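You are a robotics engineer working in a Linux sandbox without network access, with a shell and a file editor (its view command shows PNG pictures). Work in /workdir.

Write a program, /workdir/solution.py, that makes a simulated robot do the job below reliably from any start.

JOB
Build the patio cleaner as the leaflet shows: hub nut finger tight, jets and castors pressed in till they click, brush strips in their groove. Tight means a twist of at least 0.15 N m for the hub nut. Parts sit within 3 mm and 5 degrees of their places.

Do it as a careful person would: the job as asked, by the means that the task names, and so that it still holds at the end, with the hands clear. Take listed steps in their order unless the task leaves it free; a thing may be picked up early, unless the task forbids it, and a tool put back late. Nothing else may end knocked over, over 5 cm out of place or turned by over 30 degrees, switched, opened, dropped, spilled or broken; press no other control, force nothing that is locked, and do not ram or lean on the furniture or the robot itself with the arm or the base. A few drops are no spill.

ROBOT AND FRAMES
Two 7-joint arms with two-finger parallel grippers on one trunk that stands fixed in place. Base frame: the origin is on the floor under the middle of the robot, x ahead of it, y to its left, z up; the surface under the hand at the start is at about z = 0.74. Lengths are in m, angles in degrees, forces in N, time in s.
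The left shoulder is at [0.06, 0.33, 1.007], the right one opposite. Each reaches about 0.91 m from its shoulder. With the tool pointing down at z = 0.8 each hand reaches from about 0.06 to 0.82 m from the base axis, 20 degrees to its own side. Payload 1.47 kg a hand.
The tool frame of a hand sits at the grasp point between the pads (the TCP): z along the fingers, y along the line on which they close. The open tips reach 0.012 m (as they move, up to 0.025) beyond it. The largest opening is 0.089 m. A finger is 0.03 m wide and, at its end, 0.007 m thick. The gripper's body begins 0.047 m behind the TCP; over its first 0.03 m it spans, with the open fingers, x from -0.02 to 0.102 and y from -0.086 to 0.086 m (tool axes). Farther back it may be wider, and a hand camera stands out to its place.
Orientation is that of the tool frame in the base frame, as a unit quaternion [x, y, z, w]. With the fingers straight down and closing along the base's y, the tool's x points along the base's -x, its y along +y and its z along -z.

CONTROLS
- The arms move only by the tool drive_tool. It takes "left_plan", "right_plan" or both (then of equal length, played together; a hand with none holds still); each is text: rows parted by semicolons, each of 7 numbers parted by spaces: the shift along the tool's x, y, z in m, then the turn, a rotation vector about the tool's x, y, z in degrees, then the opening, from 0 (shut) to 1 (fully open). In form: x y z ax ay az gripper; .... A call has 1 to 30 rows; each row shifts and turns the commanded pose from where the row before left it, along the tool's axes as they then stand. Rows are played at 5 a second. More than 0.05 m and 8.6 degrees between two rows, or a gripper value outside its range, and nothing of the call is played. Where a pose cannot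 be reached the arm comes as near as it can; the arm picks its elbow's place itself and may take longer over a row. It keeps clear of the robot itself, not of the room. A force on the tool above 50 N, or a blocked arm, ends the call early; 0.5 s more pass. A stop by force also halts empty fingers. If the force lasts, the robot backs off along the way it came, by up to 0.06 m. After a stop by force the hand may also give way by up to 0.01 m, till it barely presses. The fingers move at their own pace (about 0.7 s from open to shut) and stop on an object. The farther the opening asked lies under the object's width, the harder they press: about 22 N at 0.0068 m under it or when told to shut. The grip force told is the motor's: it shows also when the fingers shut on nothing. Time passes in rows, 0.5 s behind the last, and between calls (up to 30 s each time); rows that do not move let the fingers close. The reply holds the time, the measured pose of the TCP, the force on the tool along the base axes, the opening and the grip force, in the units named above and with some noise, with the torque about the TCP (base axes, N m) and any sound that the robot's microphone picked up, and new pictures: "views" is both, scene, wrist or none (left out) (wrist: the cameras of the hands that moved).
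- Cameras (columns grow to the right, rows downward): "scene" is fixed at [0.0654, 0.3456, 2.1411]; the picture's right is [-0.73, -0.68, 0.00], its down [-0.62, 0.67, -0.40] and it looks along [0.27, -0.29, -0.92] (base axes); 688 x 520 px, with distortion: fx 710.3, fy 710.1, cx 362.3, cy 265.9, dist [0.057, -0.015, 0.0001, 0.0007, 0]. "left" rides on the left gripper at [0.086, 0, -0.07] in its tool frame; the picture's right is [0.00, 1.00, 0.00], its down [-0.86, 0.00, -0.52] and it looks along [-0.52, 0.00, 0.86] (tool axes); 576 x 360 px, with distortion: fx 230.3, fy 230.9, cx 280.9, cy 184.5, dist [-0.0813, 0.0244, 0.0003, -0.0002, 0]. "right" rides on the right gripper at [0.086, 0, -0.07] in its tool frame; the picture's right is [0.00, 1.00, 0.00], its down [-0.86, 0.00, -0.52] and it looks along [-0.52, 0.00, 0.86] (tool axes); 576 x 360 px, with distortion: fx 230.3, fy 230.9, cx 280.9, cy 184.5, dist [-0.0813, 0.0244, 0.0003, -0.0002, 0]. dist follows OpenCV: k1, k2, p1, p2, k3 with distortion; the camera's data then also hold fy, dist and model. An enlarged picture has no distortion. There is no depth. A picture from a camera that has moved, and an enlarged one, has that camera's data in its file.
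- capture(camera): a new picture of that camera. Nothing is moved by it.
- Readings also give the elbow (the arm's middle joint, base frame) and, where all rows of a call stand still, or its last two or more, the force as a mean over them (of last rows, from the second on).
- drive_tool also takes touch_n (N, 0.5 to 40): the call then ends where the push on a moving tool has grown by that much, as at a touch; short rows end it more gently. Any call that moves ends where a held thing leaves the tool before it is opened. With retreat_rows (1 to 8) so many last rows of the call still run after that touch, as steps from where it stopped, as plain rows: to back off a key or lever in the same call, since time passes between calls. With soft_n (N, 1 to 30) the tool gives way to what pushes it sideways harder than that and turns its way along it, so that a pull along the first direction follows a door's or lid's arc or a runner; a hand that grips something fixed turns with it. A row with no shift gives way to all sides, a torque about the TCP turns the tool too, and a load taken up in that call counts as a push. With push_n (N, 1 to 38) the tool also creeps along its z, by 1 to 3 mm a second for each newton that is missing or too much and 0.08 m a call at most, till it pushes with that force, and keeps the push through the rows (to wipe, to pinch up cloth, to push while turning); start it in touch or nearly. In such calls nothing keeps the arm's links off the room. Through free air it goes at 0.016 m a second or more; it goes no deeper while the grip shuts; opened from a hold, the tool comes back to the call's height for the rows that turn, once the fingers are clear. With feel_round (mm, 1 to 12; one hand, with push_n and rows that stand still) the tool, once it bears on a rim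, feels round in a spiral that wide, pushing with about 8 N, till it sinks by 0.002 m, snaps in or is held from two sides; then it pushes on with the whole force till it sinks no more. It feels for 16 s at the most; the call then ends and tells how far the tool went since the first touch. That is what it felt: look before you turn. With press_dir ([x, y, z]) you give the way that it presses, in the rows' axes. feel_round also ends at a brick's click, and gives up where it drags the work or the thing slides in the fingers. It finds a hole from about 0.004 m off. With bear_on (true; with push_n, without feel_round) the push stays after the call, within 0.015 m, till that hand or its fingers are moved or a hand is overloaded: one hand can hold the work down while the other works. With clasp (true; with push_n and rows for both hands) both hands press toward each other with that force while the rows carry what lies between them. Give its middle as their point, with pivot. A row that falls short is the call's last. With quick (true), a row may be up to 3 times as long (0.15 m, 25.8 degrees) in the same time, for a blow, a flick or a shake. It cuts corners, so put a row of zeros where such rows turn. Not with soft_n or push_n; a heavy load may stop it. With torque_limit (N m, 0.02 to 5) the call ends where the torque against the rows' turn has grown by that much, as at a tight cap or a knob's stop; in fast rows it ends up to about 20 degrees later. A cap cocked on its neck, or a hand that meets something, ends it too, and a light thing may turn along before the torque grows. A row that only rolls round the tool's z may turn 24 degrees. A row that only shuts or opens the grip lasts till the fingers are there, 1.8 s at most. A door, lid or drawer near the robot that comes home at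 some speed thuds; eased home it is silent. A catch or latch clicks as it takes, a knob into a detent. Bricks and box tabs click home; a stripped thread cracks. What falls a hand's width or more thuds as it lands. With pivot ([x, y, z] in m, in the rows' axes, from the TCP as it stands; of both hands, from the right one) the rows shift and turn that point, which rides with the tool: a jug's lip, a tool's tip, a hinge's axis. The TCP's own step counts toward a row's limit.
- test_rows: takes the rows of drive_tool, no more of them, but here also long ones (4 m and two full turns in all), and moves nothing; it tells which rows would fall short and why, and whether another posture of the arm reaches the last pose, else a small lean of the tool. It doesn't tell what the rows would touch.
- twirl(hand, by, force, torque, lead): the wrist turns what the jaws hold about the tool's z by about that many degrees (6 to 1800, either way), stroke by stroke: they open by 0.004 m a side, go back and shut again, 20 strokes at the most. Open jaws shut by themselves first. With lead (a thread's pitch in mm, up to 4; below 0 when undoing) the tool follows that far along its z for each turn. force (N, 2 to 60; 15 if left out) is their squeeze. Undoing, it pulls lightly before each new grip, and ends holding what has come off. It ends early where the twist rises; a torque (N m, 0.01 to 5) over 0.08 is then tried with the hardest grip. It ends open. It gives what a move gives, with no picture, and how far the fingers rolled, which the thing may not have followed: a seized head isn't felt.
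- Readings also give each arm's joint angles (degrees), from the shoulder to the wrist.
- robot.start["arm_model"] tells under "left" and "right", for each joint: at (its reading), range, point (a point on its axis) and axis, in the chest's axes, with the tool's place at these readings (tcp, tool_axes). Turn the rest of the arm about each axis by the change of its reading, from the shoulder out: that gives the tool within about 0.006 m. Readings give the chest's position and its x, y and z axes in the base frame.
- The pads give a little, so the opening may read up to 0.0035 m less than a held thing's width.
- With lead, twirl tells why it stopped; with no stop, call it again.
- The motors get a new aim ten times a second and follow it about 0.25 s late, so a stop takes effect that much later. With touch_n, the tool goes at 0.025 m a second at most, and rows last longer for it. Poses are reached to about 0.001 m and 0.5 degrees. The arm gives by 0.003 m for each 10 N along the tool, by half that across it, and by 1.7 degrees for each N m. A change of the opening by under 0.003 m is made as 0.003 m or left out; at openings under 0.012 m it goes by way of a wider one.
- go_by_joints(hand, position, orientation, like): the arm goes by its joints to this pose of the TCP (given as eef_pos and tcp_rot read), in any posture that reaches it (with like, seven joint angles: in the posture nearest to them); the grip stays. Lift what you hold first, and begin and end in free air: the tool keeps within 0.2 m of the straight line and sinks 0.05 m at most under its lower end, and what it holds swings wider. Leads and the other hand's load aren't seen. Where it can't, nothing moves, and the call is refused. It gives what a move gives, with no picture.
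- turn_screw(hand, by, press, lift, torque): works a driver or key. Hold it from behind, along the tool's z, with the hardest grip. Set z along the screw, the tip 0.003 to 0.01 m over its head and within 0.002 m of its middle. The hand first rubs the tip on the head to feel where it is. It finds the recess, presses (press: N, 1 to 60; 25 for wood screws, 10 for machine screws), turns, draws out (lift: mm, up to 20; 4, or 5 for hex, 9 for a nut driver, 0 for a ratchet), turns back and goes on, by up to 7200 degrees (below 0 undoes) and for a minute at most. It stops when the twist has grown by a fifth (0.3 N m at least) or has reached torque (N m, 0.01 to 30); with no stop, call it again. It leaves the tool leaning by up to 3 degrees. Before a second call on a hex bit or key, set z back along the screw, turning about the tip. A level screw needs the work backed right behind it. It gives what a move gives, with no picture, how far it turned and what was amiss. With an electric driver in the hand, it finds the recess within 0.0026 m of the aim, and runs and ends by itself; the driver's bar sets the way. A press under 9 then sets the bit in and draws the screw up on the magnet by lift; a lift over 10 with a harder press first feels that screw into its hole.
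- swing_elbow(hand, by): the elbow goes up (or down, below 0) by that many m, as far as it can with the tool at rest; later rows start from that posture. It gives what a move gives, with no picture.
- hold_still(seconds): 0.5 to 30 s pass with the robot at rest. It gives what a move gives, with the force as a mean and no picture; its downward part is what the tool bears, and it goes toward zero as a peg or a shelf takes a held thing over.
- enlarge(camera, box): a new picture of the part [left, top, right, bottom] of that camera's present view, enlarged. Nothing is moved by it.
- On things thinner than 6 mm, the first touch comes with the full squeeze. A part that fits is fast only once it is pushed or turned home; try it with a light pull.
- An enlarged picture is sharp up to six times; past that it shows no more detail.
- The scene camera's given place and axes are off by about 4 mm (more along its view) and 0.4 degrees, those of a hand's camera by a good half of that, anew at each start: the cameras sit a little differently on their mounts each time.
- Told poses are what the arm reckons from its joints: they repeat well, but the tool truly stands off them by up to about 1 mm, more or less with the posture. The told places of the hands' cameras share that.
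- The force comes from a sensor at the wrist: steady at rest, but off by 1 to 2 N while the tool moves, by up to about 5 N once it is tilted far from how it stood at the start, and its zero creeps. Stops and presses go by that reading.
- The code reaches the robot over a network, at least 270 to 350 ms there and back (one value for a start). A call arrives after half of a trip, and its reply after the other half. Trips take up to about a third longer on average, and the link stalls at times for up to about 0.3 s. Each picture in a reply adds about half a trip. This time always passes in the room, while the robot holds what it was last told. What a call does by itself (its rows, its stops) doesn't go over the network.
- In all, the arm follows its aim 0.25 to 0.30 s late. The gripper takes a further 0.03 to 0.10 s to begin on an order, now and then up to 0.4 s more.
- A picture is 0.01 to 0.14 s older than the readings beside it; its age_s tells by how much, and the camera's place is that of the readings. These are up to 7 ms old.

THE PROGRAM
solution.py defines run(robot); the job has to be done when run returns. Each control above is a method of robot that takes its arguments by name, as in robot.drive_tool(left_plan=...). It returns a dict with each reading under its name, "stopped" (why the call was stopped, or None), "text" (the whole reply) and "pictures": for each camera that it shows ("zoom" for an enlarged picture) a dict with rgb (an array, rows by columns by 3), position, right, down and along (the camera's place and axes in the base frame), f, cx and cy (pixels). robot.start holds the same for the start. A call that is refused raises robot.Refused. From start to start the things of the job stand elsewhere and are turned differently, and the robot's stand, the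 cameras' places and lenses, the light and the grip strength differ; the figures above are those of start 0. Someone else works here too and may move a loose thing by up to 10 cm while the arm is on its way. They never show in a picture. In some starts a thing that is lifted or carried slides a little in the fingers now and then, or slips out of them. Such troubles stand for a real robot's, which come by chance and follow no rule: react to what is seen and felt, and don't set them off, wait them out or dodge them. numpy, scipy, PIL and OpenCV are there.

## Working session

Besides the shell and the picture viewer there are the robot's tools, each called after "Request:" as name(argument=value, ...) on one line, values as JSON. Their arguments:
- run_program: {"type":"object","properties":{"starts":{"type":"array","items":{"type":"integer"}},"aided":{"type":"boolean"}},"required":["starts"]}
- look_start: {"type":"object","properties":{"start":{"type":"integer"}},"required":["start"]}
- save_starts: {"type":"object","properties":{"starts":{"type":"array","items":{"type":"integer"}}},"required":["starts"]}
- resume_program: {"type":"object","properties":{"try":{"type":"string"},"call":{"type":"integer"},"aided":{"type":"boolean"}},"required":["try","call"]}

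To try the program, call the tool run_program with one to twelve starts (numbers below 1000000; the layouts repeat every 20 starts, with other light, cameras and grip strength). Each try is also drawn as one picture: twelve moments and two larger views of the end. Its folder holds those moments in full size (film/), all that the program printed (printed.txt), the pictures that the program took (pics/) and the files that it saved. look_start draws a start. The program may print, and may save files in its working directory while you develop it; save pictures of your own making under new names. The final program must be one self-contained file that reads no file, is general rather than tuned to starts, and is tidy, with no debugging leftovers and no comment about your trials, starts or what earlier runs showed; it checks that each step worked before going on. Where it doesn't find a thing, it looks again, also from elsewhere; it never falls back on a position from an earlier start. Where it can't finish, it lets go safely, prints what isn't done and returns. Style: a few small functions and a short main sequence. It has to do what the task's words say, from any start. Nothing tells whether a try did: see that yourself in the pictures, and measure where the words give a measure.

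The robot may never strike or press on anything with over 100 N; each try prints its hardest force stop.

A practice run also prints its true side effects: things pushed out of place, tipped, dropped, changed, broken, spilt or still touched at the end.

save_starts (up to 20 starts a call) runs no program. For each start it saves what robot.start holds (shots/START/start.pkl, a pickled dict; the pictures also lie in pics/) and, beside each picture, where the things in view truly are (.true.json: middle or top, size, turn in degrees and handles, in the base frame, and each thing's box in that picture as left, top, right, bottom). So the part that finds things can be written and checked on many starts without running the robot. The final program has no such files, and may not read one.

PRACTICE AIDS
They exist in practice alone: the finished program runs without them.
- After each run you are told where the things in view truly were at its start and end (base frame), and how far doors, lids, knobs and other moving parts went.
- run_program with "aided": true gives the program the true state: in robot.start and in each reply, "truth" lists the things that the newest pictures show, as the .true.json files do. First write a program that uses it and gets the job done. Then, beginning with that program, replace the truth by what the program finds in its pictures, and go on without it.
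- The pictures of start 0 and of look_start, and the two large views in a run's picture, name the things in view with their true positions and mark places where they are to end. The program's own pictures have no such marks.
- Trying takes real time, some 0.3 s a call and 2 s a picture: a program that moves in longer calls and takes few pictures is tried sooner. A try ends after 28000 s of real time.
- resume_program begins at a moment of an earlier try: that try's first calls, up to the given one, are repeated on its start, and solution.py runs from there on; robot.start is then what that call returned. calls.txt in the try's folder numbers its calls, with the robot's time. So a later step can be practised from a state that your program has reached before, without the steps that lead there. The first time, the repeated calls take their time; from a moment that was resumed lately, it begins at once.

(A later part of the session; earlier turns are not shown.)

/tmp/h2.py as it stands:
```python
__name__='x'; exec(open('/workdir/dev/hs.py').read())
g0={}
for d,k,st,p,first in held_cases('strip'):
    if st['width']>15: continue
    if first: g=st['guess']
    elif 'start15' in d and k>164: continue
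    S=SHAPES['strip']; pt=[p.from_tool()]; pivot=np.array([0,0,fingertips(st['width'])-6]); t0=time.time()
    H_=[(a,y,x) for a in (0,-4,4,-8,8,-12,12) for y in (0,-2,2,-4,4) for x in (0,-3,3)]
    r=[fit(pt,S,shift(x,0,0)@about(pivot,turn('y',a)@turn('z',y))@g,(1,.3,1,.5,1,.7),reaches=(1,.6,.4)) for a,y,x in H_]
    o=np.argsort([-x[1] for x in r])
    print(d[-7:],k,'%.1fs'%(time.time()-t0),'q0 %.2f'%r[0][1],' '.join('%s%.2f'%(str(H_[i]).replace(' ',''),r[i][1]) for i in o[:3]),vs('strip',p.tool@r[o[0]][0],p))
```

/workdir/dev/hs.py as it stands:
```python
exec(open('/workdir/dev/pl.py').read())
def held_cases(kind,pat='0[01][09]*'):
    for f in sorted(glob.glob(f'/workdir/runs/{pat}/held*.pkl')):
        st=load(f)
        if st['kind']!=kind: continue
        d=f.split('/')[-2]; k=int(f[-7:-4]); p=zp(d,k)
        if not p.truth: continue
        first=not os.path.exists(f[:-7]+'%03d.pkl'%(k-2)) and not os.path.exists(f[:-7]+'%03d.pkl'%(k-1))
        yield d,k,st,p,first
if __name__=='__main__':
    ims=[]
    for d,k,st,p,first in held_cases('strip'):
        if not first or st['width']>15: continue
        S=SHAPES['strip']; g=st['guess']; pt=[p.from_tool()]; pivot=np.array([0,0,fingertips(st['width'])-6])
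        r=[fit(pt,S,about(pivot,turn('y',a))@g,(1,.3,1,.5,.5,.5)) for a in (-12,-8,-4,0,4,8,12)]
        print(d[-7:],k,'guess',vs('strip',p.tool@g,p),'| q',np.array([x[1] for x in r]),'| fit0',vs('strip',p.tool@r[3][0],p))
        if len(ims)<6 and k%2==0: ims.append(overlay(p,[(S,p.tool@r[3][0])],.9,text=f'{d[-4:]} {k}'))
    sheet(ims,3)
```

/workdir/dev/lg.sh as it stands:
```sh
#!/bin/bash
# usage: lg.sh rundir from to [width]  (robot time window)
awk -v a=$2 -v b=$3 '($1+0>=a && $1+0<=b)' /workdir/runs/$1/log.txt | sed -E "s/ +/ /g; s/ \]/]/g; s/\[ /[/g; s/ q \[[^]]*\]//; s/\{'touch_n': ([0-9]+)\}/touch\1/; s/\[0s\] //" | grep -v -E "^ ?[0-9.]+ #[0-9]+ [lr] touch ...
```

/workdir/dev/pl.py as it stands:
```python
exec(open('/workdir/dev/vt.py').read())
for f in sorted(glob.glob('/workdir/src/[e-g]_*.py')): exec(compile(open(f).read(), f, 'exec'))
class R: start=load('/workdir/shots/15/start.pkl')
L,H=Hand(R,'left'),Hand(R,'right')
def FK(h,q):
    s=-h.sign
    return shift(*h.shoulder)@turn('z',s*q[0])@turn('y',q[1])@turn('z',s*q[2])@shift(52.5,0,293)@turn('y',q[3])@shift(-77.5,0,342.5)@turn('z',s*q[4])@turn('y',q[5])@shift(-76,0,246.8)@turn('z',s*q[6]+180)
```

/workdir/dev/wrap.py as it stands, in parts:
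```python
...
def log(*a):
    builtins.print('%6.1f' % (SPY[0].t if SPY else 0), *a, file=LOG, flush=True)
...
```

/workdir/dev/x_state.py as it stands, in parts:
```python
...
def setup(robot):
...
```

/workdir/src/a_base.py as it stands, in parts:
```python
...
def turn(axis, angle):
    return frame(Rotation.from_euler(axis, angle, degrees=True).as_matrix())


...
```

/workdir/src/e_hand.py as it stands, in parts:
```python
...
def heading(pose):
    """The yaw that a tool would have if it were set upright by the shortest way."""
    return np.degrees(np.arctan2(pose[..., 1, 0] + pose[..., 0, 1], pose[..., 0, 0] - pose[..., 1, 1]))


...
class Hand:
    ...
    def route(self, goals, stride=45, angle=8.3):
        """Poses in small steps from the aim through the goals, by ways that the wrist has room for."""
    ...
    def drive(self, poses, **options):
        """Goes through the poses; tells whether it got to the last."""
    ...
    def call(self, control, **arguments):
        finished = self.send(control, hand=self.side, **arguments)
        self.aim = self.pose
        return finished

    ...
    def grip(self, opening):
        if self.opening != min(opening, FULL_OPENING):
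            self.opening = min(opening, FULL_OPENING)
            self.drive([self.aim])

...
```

```bash
cd /workdir; ls dev; cat dev/mkstate.py; cat dev/tight.py; ls runs/025_start39 | grep state; dev/lg.sh 025_start39 486 550 200; cat dev/mk.sh; grep -n "" runs/025_start39/calls.txt | sed -n 196,206p | cut -c1-150
```

```text
bench.py
cache_009_start13.pkl
cache_010_start1.pkl
cache_010_start10.pkl
cache_010_start15.pkl
cache_010_start16.pkl
cache_010_start2.pkl
cache_010_start3.pkl
cache_010_start5.pkl
cache_010_start8.pkl
cache_014_start0.pkl
cache_014_start1.pkl
cache_014_start14.pkl
cache_014_start16.pkl
cache_014_start3.pkl
cache_014_start8.pkl
db.py
decks.pkl
e1.py
e2.py
e3.py
e4.py
e5.py
e6.py
fits.pkl
geo.py
grey.pkl
h2.py
h3.py
h4.py
hs.py
last.sh
lf.py
lg.sh
lib0.py
lib1.py
m1.py
m2.py
m3.py
miss.py
mk.sh
mkstate.py
mont.py
mounts.pkl
n1.py
n2.py
n3.py
only.py
only1.py
ov.py
p1.py
p2.py
p3.py
p4.py
p5.py
p6.py
pd.py
pl.py
pt.py
sum.py
t1.py
t10.py
t11.py
t12.py
t2.py
t3.py
t4.py
t5.py
t6.py
t7.py
t8.py
t9.py
tight.py
trace.py
truth.py
v2.py
v3.py
vt.py
wrap.py
x1.py
x2.npy
x_clear.py
x_drag.py
x_nut.py
x_state.py
zs.py
import pickle,sys,numpy as np
run,f=sys.argv[1:3]; st=pickle.load(open(f'/workdir/runs/{run}/{f}.pkl','rb'))
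if 'cal' not in st:
    import glob
    st['cal']=pickle.load(open(sorted(glob.glob(f'/workdir/runs/{run}/state*.pkl'))[-1],'rb'))['cal']
s=pickle.load(open('/workdir/shots/%s/start.pkl'%run.split('start')[1],'rb'))
st['lens']={k:{a:b for a,b in s['pictures'][k].items() if a!='rgb'} for k in ('left','right')}
open('/workdir/dev/x_state.py','w').write('''
STATE = pickle.loads(%r)
def setup(robot):
    robot = Spy(robot); st = STATE
    robot.start = dict(robot.start, pictures={k: dict(v, rgb=np.zeros((360, 576, 3))) for k, v in st['lens'].items()})
    left, right = hands = Hand(robot, 'left'), Hand(robot, 'right')
    left.other, right.other = right, left
    world = World(st['board']); world.leaflet = st['leaflet']; world.deck = st['deck']
    world.loose = [Part(*p) for p in st['loose']]; world.built = [Part(*p) for p in st['built']]
    for h, (m, g) in zip(hands, st['cal']): h.mount, h.grey = m, g
    return hands, world
'''%pickle.dumps(st))

_install2 = install
def install(hands, world, kind):
    r = _install2(hands, world, kind)
    if kind == 'strip' and not world.lacks('strip'):
        nut = [Part('nut', world.deck @ p.pose) for p in world.built if p.kind == 'nut'][0]
        hand = [h for h in hands if not h.is_parked()][0]
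        nut = Part('nut', fit(two_views(hand, world, room_of(nut.cloud, 14))[0], nut.shape, nut.pose, (2, 1), span=2)[0])
        hand.grip(38); pose = fingertips_on(hand, world, nut.place + 4.5 * UP, (0,))
        travel(hand, world, raised(pose, 25)); hand.move(pose, stride=4, touch_n=4); hand.grip(0)
        log('TIGHTCHECK'); hand.call('twirl', by=90, force=15, torque=0.16, lead=1.5)
        hand.grip(42); hand.move(raised(hand.aim, 50))
    return r
state0115.pkl
state0148.pkl
state0176.pkl
state0217.pkl
state0502.pkl
 488.5 #197 r touch3 [496. 2.3 834.4] w27.7 F [-0.2 0.1 -0.3] ['touched']
 488.5 tap_in z63 #197 True off [-0.1 -0.2 0.3]
 549.6 #205 r twirl {'by': 720, 'force': 15, 'torque': 0.25, 'lead': 1.5} [496.2 1.9 832.3] w42.1 F [-0.4 0.6 -0.3] ['fingers rolled: 720.0', 'strokes: 6']
#!/bin/bash
# usage: mk.sh lib exp  -> solution.py
cat "$@" > /workdir/solution.py; python3 -m py_compile /workdir/solution.py
196:196 486.1 s drive_tool
197:197 488.5 s drive_tool
198:198 490.3 s drive_tool
199:199 491.9 s drive_tool
200:200 492.9 s drive_tool
201:201 494.5 s drive_tool
202:202 496.4 s drive_tool
203:203 498.6 s drive_tool
204:204 500.1 s drive_tool
205:205 549.6 s twirl
206:206 590.7 s twirl
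```

```bash
cd /workdir; cat dev/trace.py | head -150; cat dev/wrap.py
```

```text
_PREV = {}
def trace(name, show):
    f = globals()[name]
    def g(*a, **k):
        t0 = time.process_time(); _PREV[name + '_in'] = copy.copy(getattr(a[0], 'held', None)); r = f(*a, **k)
        try: msg = show(r, *a, **k)
        except Exception as e: msg = 'SHOWERR %r' % e
        if msg is not None: log('%s z%d #%d [%.0fs]' % (name, SPY[0].k, SPY[0].n, time.process_time() - t0), msg)
        return r
    globals()[name] = g
def state(world): return dict(deck=world.deck, board=world.board, leaflet=world.leaflet, loose=[(p.kind, p.pose, p.quality) for p in world.loose], built=[(p.kind, p.pose, p.quality) for p in world.built])
def _toolstr(h, T): return '%s %s lean %.0f cam%+.0f roll %.0f' % (h.side[0], T[:3, 3].round().astype(int), angle_between(T[:3, 2], -UP), np.degrees(np.arcsin(T[2, 0])), wrap(heading(T) - azimuth(T[:3, 3] - h.shoulder)))
def _insp(r, h, w, p):
    keep('insp%03d' % (SPY[0].k - 1), kind=p.kind, pose=p.pose, found=r and r.pose, **state(w))
    return 'NONE for %s %s q%.2f' % (p.kind, p.place.round(), p.quality) if r is None else '%s q%.2f' % (versus(r.kind, r.pose), r.quality)
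def _fp(r, pics, w, kinds):
    if len(pics) == 1: keep('tile%03d' % pics[0].k, **state(w))
def _mh(r, h):
    g = _PREV['measure_held_in']
    keep('held%03d' % SPY[0].k, kind=g.kind, guess=g.pose, pose=h.held.pose, width=h.width)
    return '%s q%.2f slide %s' % (versus(g.kind, h.aim @ h.held.pose), _PREV['fit'][1], difference(g.pose, h.held.pose))
def _cw(r, hs, w, p, *a):
    if r is None: return 'NONE'
    return 'c%.1f %s w%.0f+%.0f in hand %s%s' % (r.cost, _toolstr(r.hand, r.start), r.width, r.opening - r.width, apply(inverse(r.start) @ p.pose, GRIPPED[p.kind][0] * UP), '' if r.to_seat else ' RELAY ' + _toolstr(r.hand, r.end))
_fit = fit
def fit(*a, **k):
    _PREV['fit'] = _fit(*a, **k); return _PREV['fit']
trace('find_workplace', lambda r, h: r and '%s %s %.0f' % (r.deck[:2, 3], r.leaflet[:2, 3], azimuth(r.leaflet[:3, 0])))
trace('calibrate', lambda r, *a: '%s %s' % (difference(MOUNT, r[0]), versus('deck', r[2])))
trace('find_parts', _fp)
trace('scan', lambda r, h, w, *a: ' '.join('%s(%d,%d)%.2f' % (p.kind[:3], *p.place[:2], p.quality) for p in w.loose))
trace('inspect', _insp)
trace('choose_way', _cw)
trace('pick', lambda r, h, w, p, g: '%s w%.1f fit q%.2f d %s' % ('ok' if h.held else 'FAILED', h.width, _PREV['fit'][1], difference(p.pose, _PREV['fit'][0])))
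trace('measure_held', _mh)
trace('follow_deck', lambda r, w, pics, *a: (keep('deck%03d' % pics[-1].k, ks=[p.k for p in pics], **state(w)), '%s %s' % (r, versus('deck', w.deck, pics[-1].truth)))[1])
trace('line_up', lambda r, h, *a: 'LOST' if r is None else _toolstr(h, r))
trace('lower_in', lambda r, h, end, *a: '%s off %s' % (r, h.aim[:3, 3] - end[:3, 3]))
trace('tap_in', lambda r, h, end, *a: '%s off %s' % (r, h.aim[:3, 3] - end[:3, 3]))
trace('lay_down', lambda r, h, w, p: 'LOST' if r is None else '%s %s tilt %.0f %s' % (r.kind, r.place, angle_between(r.pose[:3, 2], UP), _toolstr(h, h.aim)))
trace('hand_over', lambda r, h, w: '%s -> %s %s' % (h.side, r.side, r.held and versus('strip', r.aim @ r.held.pose)))
trace('shove', lambda r, h, w, p: '%s from %s by %s q%.1f' % (p.kind, p.place, r.place - p.place, r.quality))
_let_go = let_go
def let_go(hand, back=0):
    if not back or hand.held.kind not in ('strip', 'bearing'): return _let_go(hand, back)
    aside = hand.held.middle[0] * (hand.width > 20)
    part, hand.held = Part(hand.held.kind, hand.aim @ hand.held.pose), None
    def snap_(tag):
        aim = hand.aim; hand.picture(room_of(part.cloud, 15)); hand.aim = aim
        log('  release', tag, 'z%d' % SPY[0].k, _toolstr(hand, hand.pose), 'w%.1f' % hand.width, versus(part.kind, part.pose))
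    snap_('before'); hand.grip(hand.width + 8); snap_('opened')
    clear = hand.aim @ (shift(-45 * np.sign(aside), 0, 0) if abs(aside) > 30 else shift(0, 0, -back))
    hand.move(clear, raised(clear, 15), stride=6); snap_('back')
    hand.move(raised(hand.aim, 40))
    return part
trace('press_home', lambda r, *a: r)
trace('screw_down', lambda r, *a: r)
trace('look_at_seat', lambda r, h, w, p: '%s q%.2f off %s %s' % (versus(r.kind, r.pose), r.quality, r.place - w.seat_of(r)[:3, 3], ['bar %.1f' % azimuth(p.pose[:3, 0]) for p in w.built if p.kind == 'bar' and r.kind == 'jet']))
trace('travel', lambda r, h, w, g: None if r else 'SHORT %s miss %s q %s' % (_toolstr(h, g), difference(g, h.pose), np.round(h.angles).astype(int)))
def _inst(r, hs, w, k):
    _PREV['hands'], _PREV['world'] = hs, w
    keep('state%04d' % SPY[0].n, cal=[(h.mount, h.grey) for h in hs], **state(w)); return '======== %s %s' % (k, r)
trace('install', _inst)
_run = run
def run(robot):
    try: _run(Spy(robot))
    except Exception:
        import traceback; log(traceback.format_exc())
    finally:
        T = robot.capture(camera='scene').get('truth') or []
        log('END', SPY[0].n, [(t['name'].split()[-1], t['centre'], t['yaw'], t['tilt']) for t in T if 'deck' in t['name'] or 'bar' in t['name']])


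# ======== dev wrapper
import pickle, time, builtins
np.set_printoptions(precision=1, suppress=True, linewidth=220)
LOG = open('log.txt', 'w')
def log(*a):
    builtins.print('%6.1f' % (SPY[0].t if SPY else 0), *a, file=LOG, flush=True)
SPY = []
MID = {'castor': (0, 0, 6), 'jet': (0, 0, 1.5), 'bearing': (0, 0, 5), 'sleeve': (0, 0, 5), 'nut': (0, 0, 6.5), 'bar': (0, 0, 8), 'strip': (0, -12.3, 15.5), 'deck': (0, 0, 29)}
PLAIN = ('eef_pos', 'tcp_rot', 'ft_force', 'torque', 'grip_width', 'gripper_force', 'joint angles', 'elbow')
class Spy:
    def __init__(s, robot):
        s.r, s.start, s.Refused, s.n, s.k, s.t, s.truth = robot, robot.start, robot.Refused, 0, 0, 0, []
        SPY.append(s)
    def __getattr__(s, name):
        def f(**kw):
            try: r = getattr(s.r, name)(**kw)
            except s.Refused as e: log('   REFUSED', name, e); raise
            s.n += 1; s.t = r.get('t', s.t) or s.t
            if name == 'enlarge':
                s.k += 1; s.truth = r.get('truth') or []; r['pictures']['zoom']['truth'] = s.truth; r['pictures']['zoom']['k'] = s.k
                return r
            side = kw.get('hand') or ('left' if 'left_plan' in kw else 'right')
            extra = ['touched' if 'changed by as much' in l else l[:150] for l in r['text'].split('\n') if not l.startswith(('chest', 't:')) and l.split(':')[0].split('_', 1)[-1] not in PLAIN and 'joints allow' not in l and 'mean force' not in l and 'stops so far' not in l and 'every row is in reach' not in l]
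            opts = {k: v for k, v in kw.items() if 'plan' not in k and k not in ('hand', 'press_dir', 'position', 'like', 'orientation')}
            if name == 'test_rows':
                if extra: log('   #%d test_rows' % s.n, extra[:1])
            elif (extra or opts) and name != 'swing_elbow':
                log('   #%d %s %s' % (s.n, side[0], name if name != 'drive_tool' else ''), opts, np.array(r[side + '_eef_pos']) * 1000, 'w%.1f' % (r[side + '_grip_width'] * 1000), 'F', np.array(r[side + '_ft_force']), 'q', np.round(r[side + '_joint angles']).astype(int), extra)
            return r
        return f
def versus(kind, pose, truth=None):
    c = apply(pose, MID[kind]); T = [t for t in (SPY[0].truth if truth is None else truth) if kind in t['name']]
    if not T: return '%s %s (no truth)' % (kind, c)
    t = min(T, key=lambda t: length(np.array(t['centre']) * 1000 - c))
    return '%s %s err %s tilt %.0f/%d yaw %.1f/%.1f' % (kind, c.round().astype(int), c - np.array(t['centre']) * 1000, angle_between(pose[:3, 2], UP), t['tilt'], azimuth(pose[:3, 0]), t['yaw'])
_init = Picture.__init__
def _pinit(s, data, mount=MOUNT, grey=None):
    _init(s, data, mount, grey); s.truth = data.get('truth'); s.k = data.get('k')
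    d = {k: v for k, v in data.items()}; d['mount'], d['grey'] = mount, grey
    pickle.dump(d, open('z%03d.pkl' % s.k, 'wb'))
Picture.__init__ = _pinit
def keep(name, **kw): pickle.dump(kw, open(name + '.pkl', 'wb'))
```

```bash
cd /workdir; python3 dev/mkstate.py 025_start39 state0176; cat > dev/x_nut2.py <<'E'
def run(robot):
    (left, right), world = setup(robot); hand = right
    def deck():
        T = hand.robot.capture(camera='scene').get('truth') or []
        log('   TRUTH', [(t['name'].split()[-1], t['centre'], t['yaw']) for t in T if any(k in t['name'] for k in ('deck', 'bar', 'nut'))])
    def tq(): log('   torque', np.round(hand.reply['right_torque'], 3).tolist(), 'F', hand.reply['right_ft_force'], 'head %.1f' % heading(hand.pose), 'z %.1f' % hand.pose[2, 3], 'w %.1f' % hand.width, hand.reply['stopped'])
    deck()
    for _ in range(3):
        if not hand.call('twirl', by=720, force=15, lead=1.5): break
        deck()
    deck(); hand.opening = hand.width; tq()
    hand.grip(0); tq()
    for k in range(3):
        hand.drive(hand.route([hand.aim @ turn('z', 20)], angle=1.5), push_n=12, torque_limit=0.25); hand.aim = hand.pose
        tq(); hand.drive([hand.aim] * 3); tq(); deck()
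    hand.grip(40); tq(); deck()
E
dev/mk.sh src/[a-g]_*.py dev/wrap.py dev/x_state.py dev/x_nut2.py
```

```text
Traceback (most recent call last):
  File "/workdir/dev/mkstate.py", line 6, in <module>
    s=pickle.load(open('/workdir/shots/%s/start.pkl'%run.split('start')[1],'rb'))
                  ~~~~^^^^^^^^^^^^^^^^^^^^^^^^^^^^^^^^^^^^^^^^^^^^^^^^^^^^^^^^^^
FileNotFoundError: [Errno 2] No such file or directory: '/workdir/shots/39/start.pkl'
```

Request:
resume_program(try="025_start39", call=206, aided=true)

```text
start 39: the program crashed; ended at 592 s after 1 calls; force stops 0; side effects: none; picture: runs/026_start39/film.png
truly, at the start (base frame, m): ball bearing middle [0.369, -0.214, 0.755], turned -42.0 degrees; nylon sleeve middle [0.468, -0.35, 0.755], turned -24.0 degrees; spray bar middle [0.427, -0.25, 0.758], turned -90.0 degrees; brush strip middle [0.347, 0.249, 0.766], turned 57.0 degrees; brush strip middle [0.445, 0.24, 0.766], turned -90.0 degrees; brush strip middle [0.507, 0.24, 0.766], turned -90.0 degrees; brush strip middle [0.625, 0.236, 0.763], turned -72.0 degrees; hub nut middle [0.347, -0.315, 0.757], turned -87.0 degrees; water jet middle [0.468, -0.168, 0.759], turned -36.0 degrees; water jet middle [0.629, -0.315, 0.759], turned 79.0 degrees; ball castor middle [0.573, -0.165, 0.774], turned -90.0 degrees; ball castor middle [0.661, -0.195, 0.753], turned -50.0 degrees; ball castor middle [0.337, -0.04, 0.764], turned -106.0 degrees; ball castor middle [0.626, -0.357, 0.763], turned -165.0 degrees; cleaner deck middle [0.495, 0.0, 0.779], turned -90.0 degrees; cleaner job board middle [0.475, 0.0, 0.754], turned -90.0 degrees
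truly, at the end (base frame, m): ball bearing middle [0.495, 0.002, 0.765], turned -70.0 degrees; nylon sleeve middle [0.495, 0.002, 0.775], turned 25.0 degrees; spray bar middle [0.495, 0.002, 0.788], turned -90.0 degrees; brush strip middle [0.347, 0.249, 0.766], turned 57.0 degrees; brush strip middle [0.445, 0.24, 0.766], turned -90.0 degrees; brush strip middle [0.507, 0.24, 0.766], turned -90.0 degrees; brush strip middle [0.625, 0.236, 0.763], turned -72.0 degrees; hub nut middle [0.495, 0.002, 0.807], turned -34.0 degrees; water jet middle [0.468, -0.168, 0.759], turned -36.0 degrees; water jet middle [0.629, -0.315, 0.759], turned 79.0 degrees; ball castor middle [0.573, -0.165, 0.774], turned -90.0 degrees; ball castor middle [0.661, -0.195, 0.753], turned -50.0 degrees; ball castor middle [0.337, -0.04, 0.764], turned -106.0 degrees; ball castor middle [0.626, -0.357, 0.763], turned -165.0 degrees; cleaner deck middle [0.495, 0.002, 0.779], turned -90.0 degrees; cleaner job board middle [0.475, 0.0, 0.754], turned -90.0 degrees
Traceback (most recent call last):
  File "solution.py", line 1633, in run
    deck()
    ~~~~^^
  File "solution.py", line 1630, in deck
    T = hand.robot.capture(camera='scene').get('truth') or []
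        ~~~~~~~~~~~~~~~~~~^^^^^^^^^^^^^^^^
  File "solution.py", line 1601, in f
    log('   #%d %s %s' % (s.n, side[0], name if name != 'drive_tool' else ''), opts, np.array(r[side + '_eef_pos']) * 1000, 'w%.1f' % (r[side + '_grip_width'] * 1000), 'F', np.array(r[side + '_ft_force']), 'q', np.round(r[side + '_joint angles']).astype(int), extra)
                                                                                              ~^^^^^^^^^^^^^^^^^^^
KeyError: 'right_eef_pos'
```

```bash
cd /workdir; sed -i "s|s=pickle.load(open('/workdir/shots/%s/start.pkl'%run.split('start')\[1\],'rb'))|s=pickle.load(open('/workdir/shots/%d/start.pkl'%(int(run.split('start')[1])%20),'rb'))|" dev/mkstate.py; python3 dev/mkstate.py 025_start39 state0176; sed -i "s/hand.robot.capture/robot.capture/" dev/x_nut2.py; dev/mk.sh src/[a-g]_*.py dev/wrap.py dev/x_state.py dev/x_nut2.py
```

```text
(no output)
```

Request:
resume_program(try="025_start39", call=206, aided=true)

```text
start 39: the program ran to its end; ended at 689 s after 17 calls; force stops 0; side effects: none; picture: runs/027_start39/film.png
truly, at the start (base frame, m): ball bearing middle [0.369, -0.214, 0.755], turned -42.0 degrees; nylon sleeve middle [0.468, -0.35, 0.755], turned -24.0 degrees; spray bar middle [0.427, -0.25, 0.758], turned -90.0 degrees; brush strip middle [0.347, 0.249, 0.766], turned 57.0 degrees; brush strip middle [0.445, 0.24, 0.766], turned -90.0 degrees; brush strip middle [0.507, 0.24, 0.766], turned -90.0 degrees; brush strip middle [0.625, 0.236, 0.763], turned -72.0 degrees; hub nut middle [0.347, -0.315, 0.757], turned -87.0 degrees; water jet middle [0.468, -0.168, 0.759], turned -36.0 degrees; water jet middle [0.629, -0.315, 0.759], turned 79.0 degrees; ball castor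 middle [0.573, -0.165, 0.774], turned -90.0 degrees; ball castor middle [0.661, -0.195, 0.753], turned -50.0 degrees; ball castor middle [0.337, -0.04, 0.764], turned -106.0 degrees; ball castor middle [0.626, -0.357, 0.763], turned -165.0 degrees; cleaner deck middle [0.495, 0.0, 0.779], turned -90.0 degrees; cleaner job board middle [0.475, 0.0, 0.754], turned -90.0 degrees
truly, at the end (base frame, m): ball bearing middle [0.497, 0.004, 0.765], turned -81.0 degrees; nylon sleeve middle [0.497, 0.004, 0.775], turned 10.0 degrees; spray bar middle [0.497, 0.005, 0.788], turned -110.0 degrees; brush strip middle [0.347, 0.249, 0.766], turned 57.0 degrees; brush strip middle [0.446, 0.24, 0.766], turned -90.0 degrees; brush strip middle [0.508, 0.24, 0.766], turned -90.0 degrees; brush strip middle [0.625, 0.236, 0.763], turned -72.0 degrees; hub nut middle [0.497, 0.004, 0.804], turned -53.0 degrees; water jet middle [0.468, -0.168, 0.759], turned -36.0 degrees; water jet middle [0.629, -0.315, 0.759], turned 79.0 degrees; ball castor middle [0.661, -0.195, 0.753], turned -50.0 degrees; ball castor middle [0.337, -0.039, 0.764], turned -106.0 degrees; ball castor middle [0.626, -0.357, 0.763], turned -165.0 degrees; cleaner deck middle [0.497, 0.004, 0.779], turned -101.0 degrees; cleaner job board middle [0.475, 0.0, 0.754], turned -90.0 degrees; cleaner leaflet middle [0.788, -0.081, 0.873], turned -91.0 degrees
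```

```bash
cd /workdir; cut -c1-330 runs/027_start39/log.txt
```

```text
   0.0    TRUTH [('bar', [0.495, 0.002, 0.788], -90.0), ('nut', [0.495, 0.002, 0.807], -34.0), ('deck', [0.495, 0.002, 0.779], -90.0)]
 647.4    #1 r twirl {'by': 720, 'force': 15, 'lead': 1.5} [494.9   1.2 826.8] w40.7 F [-0.3  0.8 -0.6] q [ 51  25 -16 109  10  47 113] ['fingers rolled: 720.0', 'strokes: 5']
 647.4    TRUTH [('bar', [0.495, 0.001, 0.788], -90.0), ('nut', [0.495, 0.002, 0.804], -34.0), ('deck', [0.495, 0.002, 0.779], -90.0)]
 670.2    #2 r twirl {'by': 720, 'force': 15, 'lead': 1.5} [494.    1.7 827. ] w42.1 F [-0.1  0.8 -0.7] q [ 40  24  -3 110   2  46  49] ['fingers rolled: 50.0', 'strokes: 3', 'stopped: it turns too hard, or the strokes slip, at about 0.35 N m']
 670.2    TRUTH [('bar', [0.494, 0.002, 0.788], -99.0), ('nut', [0.494, 0.002, 0.804], -50.0), ('deck', [0.494, 0.002, 0.779], -99.0)]
 670.2    torque [-0.14, -0.02, 0.01] F [-0.1, 0.8, -0.7] head -13.6 z 827.0 w 42.1 it turns too hard, or the strokes slip, at about 0.35 N m
 672.1    torque [-0.12, -0.02, 0.01] F [-0.1, 0.8, -0.6] head -13.6 z 827.1 w 26.6 None
 673.8    #4 r  {'push_n': 12, 'torque_limit': 0.25} [495.2   2.2 825.6] w26.6 F [-0.4  0.9 -0.1] q [ 40  24  -3 110   2  45  52] ['stopped in row 3 (right hand): the torque grew by the amount asked; the commanded pose is now the measured one']
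 673.8    torque [-0.16, -0.05, 0.01] F [-0.4, 0.9, -0.1] head -16.9 z 825.6 w 26.6 stopped in row 3 (right hand): the torque grew by the amount asked; the commanded pose is now the measured one
 675.3    torque [-0.2, -0.05, 0.03] F [-0.3, 1.1, -0.6] head -16.9 z 825.6 w 26.6 None
 675.3    TRUTH [('bar', [0.495, 0.002, 0.788], -99.0), ('nut', [0.494, 0.002, 0.804], -51.0), ('deck', [0.494, 0.002, 0.779], -100.0)]
 677.8    #6 r  {'push_n': 12, 'torque_limit': 0.25} [496.5   2.7 822.2] w27.4 F [-0.8  0.3  0. ] q [ 41  25  -4 110   3  45  56] ['stopped in row 4 (right hand): the torque grew by the amount asked; the commanded pose is now the measured one']
 677.8    torque [-0.15, -0.06, 0.06] F [-0.8, 0.3, 0.0] head -20.4 z 822.2 w 27.4 stopped in row 4 (right hand): the torque grew by the amount asked; the commanded pose is now the measured one
 679.3    torque [-0.14, -0.06, 0.08] F [-0.5, 0.7, -0.4] head -20.4 z 822.2 w 27.4 None
 679.3    TRUTH [('bar', [0.496, 0.003, 0.788], -100.0), ('nut', [0.495, 0.003, 0.804], -52.0), ('deck', [0.495, 0.003, 0.779], -100.0)]
 685.0    #8 r  {'push_n': 12, 'torque_limit': 0.25} [499.2   2.2 820.1] w27.7 F [-3.4 -4.6 11.4] q [ 44  25  -7 109   5  45  74] []
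 685.0    torque [-0.26, 0.03, 0.15] F [-3.4, -4.6, 11.4] head -40.2 z 820.1 w 27.7 None
 686.5    torque [-0.25, 0.06, 0.13] F [-3.3, -4.7, 11.4] head -40.2 z 820.1 w 27.7 None
 686.5    TRUTH [('bar', [0.497, 0.005, 0.788], -110.0), ('nut', [0.497, 0.004, 0.804], -53.0), ('deck', [0.497, 0.004, 0.779], -101.0)]
 688.6    torque [-0.12, -0.07, 0.01] F [-0.4, 0.7, -0.5] head -40.2 z 820.0 w 39.6 None
 688.6    TRUTH [('bar', [0.497, 0.005, 0.788], -110.0), ('nut', [0.497, 0.004, 0.804], -53.0), ('deck', [0.497, 0.004, 0.779], -101.0)]
```

```bash
cd /workdir; cat > dev/x_nut2.py <<'E'
def run(robot):
    (left, right), world = setup(robot); hand = right
    def deck():
        T = robot.capture(camera='scene').get('truth') or []
        log('   TRUTH', [(t['name'].split()[-1], t['centre'], t['yaw']) for t in T if any(k in t['name'] for k in ('deck', 'bar', 'nut'))])
    def tq(): log('   torque', np.round(hand.reply['right_torque'], 3).tolist(), 'F', hand.reply['right_ft_force'], 'head %.1f' % heading(hand.pose), 'z %.1f' % hand.pose[2, 3], 'w %.1f' % hand.width, hand.reply['stopped'])
    deck()
    for _ in range(3):
        if not hand.call('twirl', by=720, force=15, lead=1.5, torque=0.2): break
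    deck(); hand.opening = hand.width; tq()
    for t in (0.16, 0.18, 0.2, 0.22):
        hand.call('twirl', by=40, force=15, lead=1.5, torque=t); deck()
    hand.opening = hand.width; tq()
    hand.grip(0); tq()
    for k in range(5):
        hand.drive(hand.route([hand.aim @ turn('z', 3)], angle=1)); tq()
    deck()
    hand.grip(40); tq(); deck()
E
dev/mk.sh src/[a-g]_*.py dev/wrap.py dev/x_state.py dev/x_nut2.py
```

```text
(no output)
```

Request:
resume_program(try="025_start39", call=206, aided=true)

```text
start 39: the program ran to its end; ended at 710 s after 20 calls; force stops 0; side effects: none; picture: runs/028_start39/film.png
truly, at the start (base frame, m): ball bearing middle [0.369, -0.214, 0.755], turned -42.0 degrees; nylon sleeve middle [0.468, -0.35, 0.755], turned -24.0 degrees; spray bar middle [0.427, -0.25, 0.758], turned -90.0 degrees; brush strip middle [0.347, 0.249, 0.766], turned 57.0 degrees; brush strip middle [0.445, 0.24, 0.766], turned -90.0 degrees; brush strip middle [0.507, 0.24, 0.766], turned -90.0 degrees; brush strip middle [0.625, 0.236, 0.763], turned -72.0 degrees; hub nut middle [0.347, -0.315, 0.757], turned -87.0 degrees; water jet middle [0.468, -0.168, 0.759], turned -36.0 degrees; water jet middle [0.629, -0.315, 0.759], turned 79.0 degrees; ball castor middle [0.573, -0.165, 0.774], turned -90.0 degrees; ball castor middle [0.661, -0.195, 0.753], turned -50.0 degrees; ball castor middle [0.337, -0.04, 0.764], turned -106.0 degrees; ball castor middle [0.626, -0.357, 0.763], turned -165.0 degrees; cleaner deck middle [0.495, 0.0, 0.779], turned -90.0 degrees; cleaner job board middle [0.475, 0.0, 0.754], turned -90.0 degrees
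truly, at the end (base frame, m): ball bearing middle [0.495, 0.002, 0.765], turned -96.0 degrees; nylon sleeve middle [0.495, 0.002, 0.775], turned 0.0 degrees; spray bar middle [0.495, 0.002, 0.788], turned -115.0 degrees; brush strip middle [0.347, 0.249, 0.766], turned 57.0 degrees; brush strip middle [0.445, 0.24, 0.766], turned -90.0 degrees; brush strip middle [0.507, 0.24, 0.766], turned -90.0 degrees; brush strip middle [0.625, 0.236, 0.763], turned -72.0 degrees; hub nut middle [0.495, 0.002, 0.804], turned -68.0 degrees; water jet middle [0.629, -0.315, 0.759], turned 79.0 degrees; ball castor middle [0.661, -0.195, 0.753], turned -50.0 degrees; ball castor middle [0.337, -0.04, 0.764], turned -106.0 degrees; ball castor middle [0.626, -0.357, 0.763], turned -165.0 degrees; cleaner deck middle [0.495, 0.002, 0.779], turned -116.0 degrees; cleaner job board middle [0.475, 0.0, 0.754], turned -90.0 degrees; cleaner leaflet middle [0.788, -0.081, 0.873], turned -91.0 degrees
```

```bash
cd /workdir; cut -c1-300 runs/028_start39/log.txt | sed 's/q \[[^]]*\]//'
```

```text
   0.0    TRUTH [('bar', [0.495, 0.002, 0.788], -90.0), ('nut', [0.495, 0.002, 0.807], -34.0), ('deck', [0.495, 0.002, 0.779], -90.0)]
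 648.5    #1 r twirl {'by': 720, 'force': 15, 'lead': 1.5, 'torque': 0.2} [495.5   0.5 826.4] w40.7 F [-0.6  0.8 -0.6]  ['fingers rolled: 672.0', 'strokes: 6', 'stopped: the twist at the wrist rose to the torque asked for']
 648.5    TRUTH [('bar', [0.495, 0.002, 0.788], -91.0), ('nut', [0.495, 0.002, 0.804], -36.0), ('deck', [0.495, 0.002, 0.779], -91.0)]
 648.5    torque [-0.12, -0.08, 0.02] F [-0.6, 0.8, -0.6] head -83.4 z 826.4 w 40.7 the twist at the wrist rose to the torque asked for
 660.8    #2 r twirl {'by': 40, 'force': 15, 'lead': 1.5, 'torque': 0.16} [495.6  -0.  826.3] w41.0 F [-0.2  0.8 -0.6]  ['fingers rolled: 1.0', 'strokes: 2', 'stopped: the twist at the wrist rose to the torque asked for']
 660.8    TRUTH [('bar', [0.495, 0.002, 0.788], -91.0), ('nut', [0.495, 0.002, 0.804], -41.0), ('deck', [0.495, 0.002, 0.779], -91.0)]
 673.1    #3 r twirl {'by': 40, 'force': 15, 'lead': 1.5, 'torque': 0.18} [495.1  -0.  826.4] w40.7 F [-0.5  0.5 -0.5]  ['fingers rolled: 1.0', 'strokes: 2', 'stopped: the twist at the wrist rose to the torque asked for']
 673.1    TRUTH [('bar', [0.495, 0.002, 0.788], -97.0), ('nut', [0.495, 0.002, 0.804], -49.0), ('deck', [0.495, 0.002, 0.779], -97.0)]
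 685.5    #4 r twirl {'by': 40, 'force': 15, 'lead': 1.5, 'torque': 0.2} [495.1   0.2 826.3] w40.7 F [-0.4  0.7 -0.4]  ['fingers rolled: 1.0', 'strokes: 2', 'stopped: the twist at the wrist rose to the torque asked for']
 685.5    TRUTH [('bar', [0.495, 0.002, 0.788], -101.0), ('nut', [0.495, 0.002, 0.804], -53.0), ('deck', [0.495, 0.002, 0.779], -101.0)]
 698.0    #5 r twirl {'by': 40, 'force': 15, 'lead': 1.5, 'torque': 0.22} [494.7   0.3 826.3] w40.7 F [-0.6  0.8 -0.2]  ['fingers rolled: 1.0', 'strokes: 2', 'stopped: the twist at the wrist rose to the torque asked for']
 698.0    TRUTH [('bar', [0.495, 0.002, 0.788], -105.0), ('nut', [0.495, 0.002, 0.804], -57.0), ('deck', [0.495, 0.002, 0.779], -106.0)]
 698.0    torque [-0.15, -0.08, 0.01] F [-0.6, 0.8, -0.2] head -92.4 z 826.3 w 40.7 the twist at the wrist rose to the torque asked for
 699.9    torque [-0.13, -0.08, 0.02] F [-0.2, 0.8, -0.2] head -92.4 z 826.3 w 26.6 None
 701.5    torque [-0.1, -0.03, 0.28] F [0.0, 0.8, -0.3] head -94.5 z 826.3 w 26.6 None
 703.1    torque [-0.1, 0.01, 0.28] F [0.0, 0.8, -0.5] head -97.7 z 826.3 w 26.6 None
 704.8    torque [-0.06, 0.0, 0.3] F [-0.1, 0.2, -0.2] head -100.5 z 826.3 w 26.6 None
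 706.4    torque [-0.13, -0.05, 0.31] F [-0.6, 0.7, -0.4] head -103.6 z 826.0 w 26.6 None
 708.1    torque [-0.14, -0.05, 0.3] F [-0.4, 0.8, -0.4] head -106.7 z 826.0 w 26.6 None
 708.1    TRUTH [('bar', [0.495, 0.002, 0.788], -115.0), ('nut', [0.495, 0.002, 0.804], -68.0), ('deck', [0.495, 0.002, 0.779], -116.0)]
 709.7    torque [-0.11, -0.03, 0.0] F [-0.3, 0.7, -0.5] head -107.2 z 826.0 w 40.0 None
 709.7    TRUTH [('bar', [0.495, 0.002, 0.788], -115.0), ('nut', [0.495, 0.002, 0.804], -68.0), ('deck', [0.495, 0.002, 0.779], -116.0)]
```

```bash
cd /workdir; cat > dev/x_nut2.py <<'E'
def run(robot):
    (left, right), world = setup(robot); hand = right
    def deck():
        T = robot.capture(camera='scene').get('truth') or []
        return [(t['name'].split()[-1], t['yaw']) for t in T if any(k in t['name'] for k in ('deck', 'nut'))]
    def tq(): log('   torque', hand.reply['right_torque'][2], 'head %.1f' % heading(hand.pose), 'w %.1f' % hand.width, deck())
    hand.call('twirl', by=640, force=15, lead=1.5)
    hand.opening = hand.width; tq()
    hand.grip(0); tq()
    for k in range(22):
        hand.drive(hand.route([hand.aim @ turn('z', 3)], angle=1.6)); tq()
    hand.drive([hand.aim] * 10); tq()
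    hand.grip(40); tq()
    hand.grip(0); tq()
    for k in range(6):
        hand.drive(hand.route([hand.aim @ turn('z', -1.5)], angle=1.6)); tq()
    hand.grip(40); tq()
E
dev/mk.sh src/[a-g]_*.py dev/wrap.py dev/x_state.py dev/x_nut2.py
```

```text
(no output)
```

Request:
resume_program(try="025_start39", call=206, aided=true)

```text
start 39: the program ran to its end; ended at 696 s after 68 calls; force stops 0; side effects: none; picture: runs/029_start39/film.png
truly, at the start (base frame, m): ball bearing middle [0.369, -0.214, 0.755], turned -42.0 degrees; nylon sleeve middle [0.468, -0.35, 0.755], turned -24.0 degrees; spray bar middle [0.427, -0.25, 0.758], turned -90.0 degrees; brush strip middle [0.347, 0.249, 0.766], turned 57.0 degrees; brush strip middle [0.445, 0.24, 0.766], turned -90.0 degrees; brush strip middle [0.507, 0.24, 0.766], turned -90.0 degrees; brush strip middle [0.625, 0.236, 0.763], turned -72.0 degrees; hub nut middle [0.347, -0.315, 0.757], turned -87.0 degrees; water jet middle [0.468, -0.168, 0.759], turned -36.0 degrees; water jet middle [0.629, -0.315, 0.759], turned 79.0 degrees; ball castor middle [0.573, -0.165, 0.774], turned -90.0 degrees; ball castor middle [0.661, -0.195, 0.753], turned -50.0 degrees; ball castor middle [0.337, -0.04, 0.764], turned -106.0 degrees; ball castor middle [0.626, -0.357, 0.763], turned -165.0 degrees; cleaner deck middle [0.495, 0.0, 0.779], turned -90.0 degrees; cleaner job board middle [0.475, 0.0, 0.754], turned -90.0 degrees
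truly, at the end (base frame, m): ball bearing middle [0.495, 0.002, 0.765], turned -70.0 degrees; nylon sleeve middle [0.495, 0.002, 0.775], turned 25.0 degrees; spray bar middle [0.494, 0.002, 0.788], turned -90.0 degrees; brush strip middle [0.347, 0.249, 0.766], turned 57.0 degrees; brush strip middle [0.445, 0.24, 0.766], turned -90.0 degrees; brush strip middle [0.507, 0.24, 0.766], turned -90.0 degrees; brush strip middle [0.625, 0.236, 0.763], turned -72.0 degrees; hub nut middle [0.495, 0.002, 0.804], turned -12.0 degrees; water jet middle [0.629, -0.315, 0.759], turned 79.0 degrees; ball castor middle [0.661, -0.195, 0.753], turned -50.0 degrees; ball castor middle [0.337, -0.04, 0.764], turned -106.0 degrees; ball castor middle [0.626, -0.357, 0.763], turned -165.0 degrees; cleaner deck middle [0.495, 0.002, 0.779], turned -90.0 degrees; cleaner job board middle [0.475, 0.0, 0.754], turned -90.0 degrees; cleaner leaflet middle [0.788, -0.081, 0.873], turned -91.0 degrees
```

```bash
cd /workdir; cut -c1-200 runs/029_start39/log.txt | sed 's/q \[[^]]*\]//'
```

```text
 639.4    #1 r twirl {'by': 640, 'force': 15, 'lead': 1.5} [495.    1.2 828.1] w40.7 F [-0.4  0.7 -0.6]  ['fingers rolled: 640.0', 'strokes: 5']
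 639.4    torque 0.01 head -63.3 w 40.7 [('nut', 45.0), ('deck', -90.0)]
 641.1    torque 0.02 head -63.3 w 26.6 [('nut', 45.0), ('deck', -90.0)]
 642.8    torque 0.03 head -66.3 w 26.6 [('nut', 42.0), ('deck', -90.0)]
 644.5    torque 0.04 head -69.5 w 26.6 [('nut', 39.0), ('deck', -90.0)]
 646.2    torque 0.04 head -72.2 w 26.6 [('nut', 36.0), ('deck', -90.0)]
 647.8    torque 0.03 head -75.0 w 26.6 [('nut', 33.0), ('deck', -90.0)]
 649.5    torque 0.04 head -78.4 w 26.6 [('nut', 30.0), ('deck', -90.0)]
 651.2    torque 0.02 head -81.1 w 26.6 [('nut', 27.0), ('deck', -90.0)]
 653.0    torque 0.03 head -84.1 w 26.6 [('nut', 24.0), ('deck', -90.0)]
 654.6    torque 0.04 head -87.2 w 26.6 [('nut', 21.0), ('deck', -90.0)]
 656.4    torque 0.03 head -90.3 w 26.6 [('nut', 18.0), ('deck', -90.0)]
 658.1    torque 0.05 head -93.5 w 26.6 [('nut', 15.0), ('deck', -90.0)]
 659.8    torque 0.03 head -96.3 w 26.6 [('nut', 12.0), ('deck', -90.0)]
 661.5    torque 0.05 head -99.1 w 26.6 [('nut', 9.0), ('deck', -90.0)]
 663.2    torque 0.03 head -102.3 w 26.6 [('nut', 6.0), ('deck', -90.0)]
 664.9    torque 0.04 head -105.1 w 26.6 [('nut', 3.0), ('deck', -90.0)]
 666.6    torque 0.04 head -108.2 w 26.6 [('nut', 0.0), ('deck', -90.0)]
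 668.3    torque 0.03 head -111.4 w 26.6 [('nut', -3.0), ('deck', -90.0)]
 669.9    torque 0.04 head -114.5 w 26.6 [('nut', -6.0), ('deck', -90.0)]
 671.6    torque 0.02 head -117.2 w 26.6 [('nut', -9.0), ('deck', -90.0)]
 673.3    torque 0.04 head -120.4 w 26.6 [('nut', -12.0), ('deck', -90.0)]
 675.0    torque 0.05 head -123.4 w 26.6 [('nut', -15.0), ('deck', -90.0)]
 676.7    torque 0.09 head -126.3 w 26.6 [('nut', -18.0), ('deck', -90.0)]
 678.4    torque 0.11 head -129.2 w 26.6 [('nut', -21.0), ('deck', -90.0)]
 681.7    torque 0.09 head -129.2 w 26.6 [('nut', -21.0), ('deck', -90.0)]
 683.4    torque 0.01 head -129.2 w 40.0 [('nut', -21.0), ('deck', -90.0)]
 685.0    torque 0.02 head -129.2 w 26.6 [('nut', -21.0), ('deck', -90.0)]
 686.5    torque -0.08 head -128.3 w 26.6 [('nut', -20.0), ('deck', -90.0)]
 688.0    torque -0.06 head -126.6 w 26.6 [('nut', -18.0), ('deck', -90.0)]
 689.5    torque -0.04 head -125.0 w 26.6 [('nut', -17.0), ('deck', -90.0)]
 690.9    torque -0.02 head -123.5 w 26.6 [('nut', -15.0), ('deck', -90.0)]
 692.4    torque -0.01 head -121.8 w 26.6 [('nut', -14.0), ('deck', -90.0)]
 693.9    torque -0.01 head -120.4 w 26.6 [('nut', -12.0), ('deck', -90.0)]
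 695.5    torque 0.01 head -120.4 w 40.0 [('nut', -12.0), ('deck', -90.0)]
```

```bash
cd /workdir; cat src/c_sight.py | sed -n 60,170p; sed -n 1,30p dev/h2.py
```

```text
    def blot(self, points, names):
        """Clears these colours where the points of a known thing cover the picture."""
        pixels = self.project(points[self.shows(points)]).round().astype(int)
        covered = np.zeros(self.log.shape[:2], np.uint8)
        covered[pixels[:, 1], pixels[:, 0]] = 1
        covered = cv2.dilate(covered, np.ones((int(4 * self.density) | 1,) * 2))
        for name in names:
            self.colours[name][covered > 0] = 0

    def contrast(self, pixels, normals):
        """How clear an edge (0 to 1) runs across each normal at its row of pixels."""
        across, down = (cv2.remap(slope, pixels.astype(np.float32), None, cv2.INTER_LINEAR) for slope in self.slope)
        nx, ny = normals[:, 0, None, None], normals[:, 1, None, None]
        strength = np.maximum(length(across * nx + down * ny) - 0.7 * length(across * ny - down * nx), 0)
        return strength / (strength + 0.04)


def probe_edges(picture, shape, pose, offsets):
    """For each edge point: how a change of pose shifts it sideways, and the contrast at sideways offsets."""
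    points, directions = shape.edges(apply(inverse(pose), picture.eye))
    points, directions = apply(pose, points), directions @ pose[:3, :3].T
    inside = picture.shows(points)
    if not inside.any():
        return np.zeros((1, 6)), np.zeros((1, len(offsets)))
    points, directions, pixels = points[inside], directions[inside], picture.project(points[inside])
    across = unit(np.cross(directions, points - picture.eye))
    normals = unit(picture.project(points + 0.1 * directions) - pixels)[:, ::-1] * [1, -1]
    strides = normals * ((picture.project(points + across) - pixels) * normals).sum(1, keepdims=True)
    return (np.c_[across, np.radians(np.cross(points - pose[:3, 3], across))],
            picture.contrast(pixels[:, None] + strides[:, None] * offsets[:, None], normals))


def probe_all(pictures, shape, pose, offsets):
    return map(np.vstack, zip(*[probe_edges(picture, shape, pose, offsets) for picture in pictures]))


def snap(pictures, shape, pose, span):
    """The pose, shifted by up to the span each way to where most edges agree."""
    slopes, clear = probe_all(pictures, shape, pose, np.linspace(-2, 2, 97) * span)
    steps = np.mgrid[-24:25:4, -24:25:4, -24:25:4].reshape(3, -1).T
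    columns = np.rint(48 + steps @ slopes[:, :3].T).astype(int)
    agreement = ndimage.maximum_filter1d(clear, 3, 1)[np.arange(len(clear)), columns].mean(1)
    return shift(*steps[np.argmax(agreement - 0.001 * length(steps))] * span / 24) @ pose


def fit(pictures, shape, guess, doubt, span=0, reaches=(1.5, 1.5, 0.8, 0.5, 0.4)):
    """Moves a pose till the shape's edges lie on the pictures' edges; gives it and how clear those are.

    The doubt about the guess is (mm, degrees), or six such figures for the base's axes.
    """
    pose = snap(pictures, shape, guess, span) if span else guess
    stiffness = 1 / np.repeat(doubt, 6 // len(doubt)) ** 2
    for reach in reaches:
        offsets = np.linspace(-2, 2, 33) * reach
        slopes, clear = probe_all(pictures, shape, pose, offsets)
        clear *= (clear == ndimage.maximum_filter1d(clear, 3, 1)) * np.exp(-0.5 * (offsets / reach) ** 2)
        gaps, clear, noise, step = offsets[clear.argmax(1)], clear.max(1), 0.1 + 0.3 * reach, np.zeros(6)
        for tolerance in (4 * noise, 2 * noise, noise, noise):
            weights = clear / (1 + ((gaps - slopes @ step) / tolerance) ** 2) * 60 * len(pictures) / len(gaps) / noise ** 2
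            step = np.linalg.solve(slopes.T * weights @ slopes + np.diag(stiffness),
                                   slopes.T @ (weights * gaps) - stiffness * difference(guess, pose))
        pose = stepped(pose, step)
    return pose, shape.gain * clear.mean()


def colour_match(picture, shape, pose, steps, stride=1):
    """For each step from a pose: how much painted face shows its colour, and how much is in view."""
    eye = apply(inverse(pose), picture.eye - steps[:, :3].mean(0))
    match, area, turns = np.zeros(len(steps)), np.full(len(steps), 1e-9), np.radians(steps[:, 3:])
    for colour, points, normals in shape.paints:
        seen = np.flatnonzero(((eye - points) * normals).sum(1) > 0)[::stride]
        seen = seen[shape.seen(points[seen], eye)]
        if len(seen):
            arms, normals, toward = (v[seen] @ pose[:3, :3].T for v in (points, normals, unit(eye - points)))
            weights = np.maximum((normals * toward).sum(1) + turns @ np.cross(normals, toward).T, 0)
            swings = (turns @ np.cross(np.eye(3)[:, None], arms).reshape(3, -1)).reshape(len(steps), -1, 3)
            moved = pose[:3, 3] + steps[:, None, :3] + arms + swings
            match += (weights * picture.read(picture.colours[colour], moved)).sum(1)
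            area += weights.sum(1)
    return match, area


def settle(pictures, shape, guess, doubt):
    """Moves a pose by trial till the shape's paint covers most of its colours in the pictures."""
    pose, doubt = guess, np.repeat(doubt, 6 // len(doubt))
    for size in (1, 0.8, 0.6, 0.4, 0.3, 0.2):
        steps = TRIALS * doubt * size
        match, area = np.sum([colour_match(picture, shape, pose, steps) for picture in pictures], 0)
        gain = (match - 0.45 * area) / area.mean() - 0.01 * (((difference(guess, pose) + steps) / doubt) ** 2).sum(1)
        pose = stepped(pose, steps[np.argsort(gain)[-12:]].mean(0))
    return pose


def judge(pictures, shape, guess, doubt, **options):
    """Like fit, but rated by edges, by colours and by how much of the shape is in the pictures."""
    pose, clear = fit(pictures, shape, guess, doubt, **options)
    match, area = np.sum([colour_match(p, shape, pose, np.zeros((1, 6))) for p in pictures], 0)
    shown = np.mean([picture.shows(apply(pose, shape.cloud[::9])) for picture in pictures])
    return pose, clear * ramp(match[0] / area[0], -0.2, 0.75) * np.sqrt(shown)


def best_of(results):
    return max(results, key=lambda result: result[1], default=(None, 0))

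exec(open('/workdir/dev/pl.py').read())
def cases(kind,pat='01[0-9]*'):
    for f in sorted(glob.glob(f'/workdir/runs/{pat}/held*.pkl')):
        st=load(f)
        if st['kind']!=kind: continue
        d=f.split('/')[-2]; k=int(f[-7:-4]); p=zp(d,k)
        if not p.truth: continue
        first=not os.path.exists(f[:-7]+'%03d.pkl'%(k-2)) and not os.path.exists(f[:-7]+'%03d.pkl'%(k-1))
        T=[t for t in p.truth if kind in t['name']]
        if not T: continue
        c=apply(p.tool@st['pose'],MID[kind]); t=min(T,key=lambda t:length(np.array(t['centre'])*1000-c))
        yield d,k,st,p,first,t,apply(inverse(p.tool),np.array(t['centre'])*1000)
if sys.argv[0].endswith('h2.py'):
  for kind in sys.argv[1].split(','):
    G=[];F=[]
    for d,k,st,p,first,t,tc in cases(kind):
        if not first: continue
        g=apply(st['guess'],MID[kind])-tc; f=apply(st['pose'],MID[kind])-tc
        G.append(g);F.append(f)
        if np.abs(g).max()>2.2 or np.abs(f).max()>2.2: print('  ',d[-7:],k,'w%.1f'%st['width'],'guess err',g,'fit err',f,'tilt g%.0f f%.0f t%d'%(angle_between((p.tool@st['guess'])[:3,2],UP),angle_between((p.tool@st['pose'])[:3,2],UP),t['tilt']))
    G,F=np.array(G),np.array(F); print(kind,len(G),'guess med',np.median(G,0),'mad',1.48*np.median(np.abs(G-np.median(G,0)),0),'fit med',np.median(F,0),'mad',1.48*np.median(np.abs(F-np.median(F,0)),0))
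import re
def deck_err(d,k):
    m=re.search(r'follow_deck z%d #\d+ \[\d+s\] True deck \[[^]]*\] err \[([^]]*)\]'%(k+1),open(f'/workdir/runs/{d}/log.txt').read())
    return m and np.array(m.group(1).split(),float)
```

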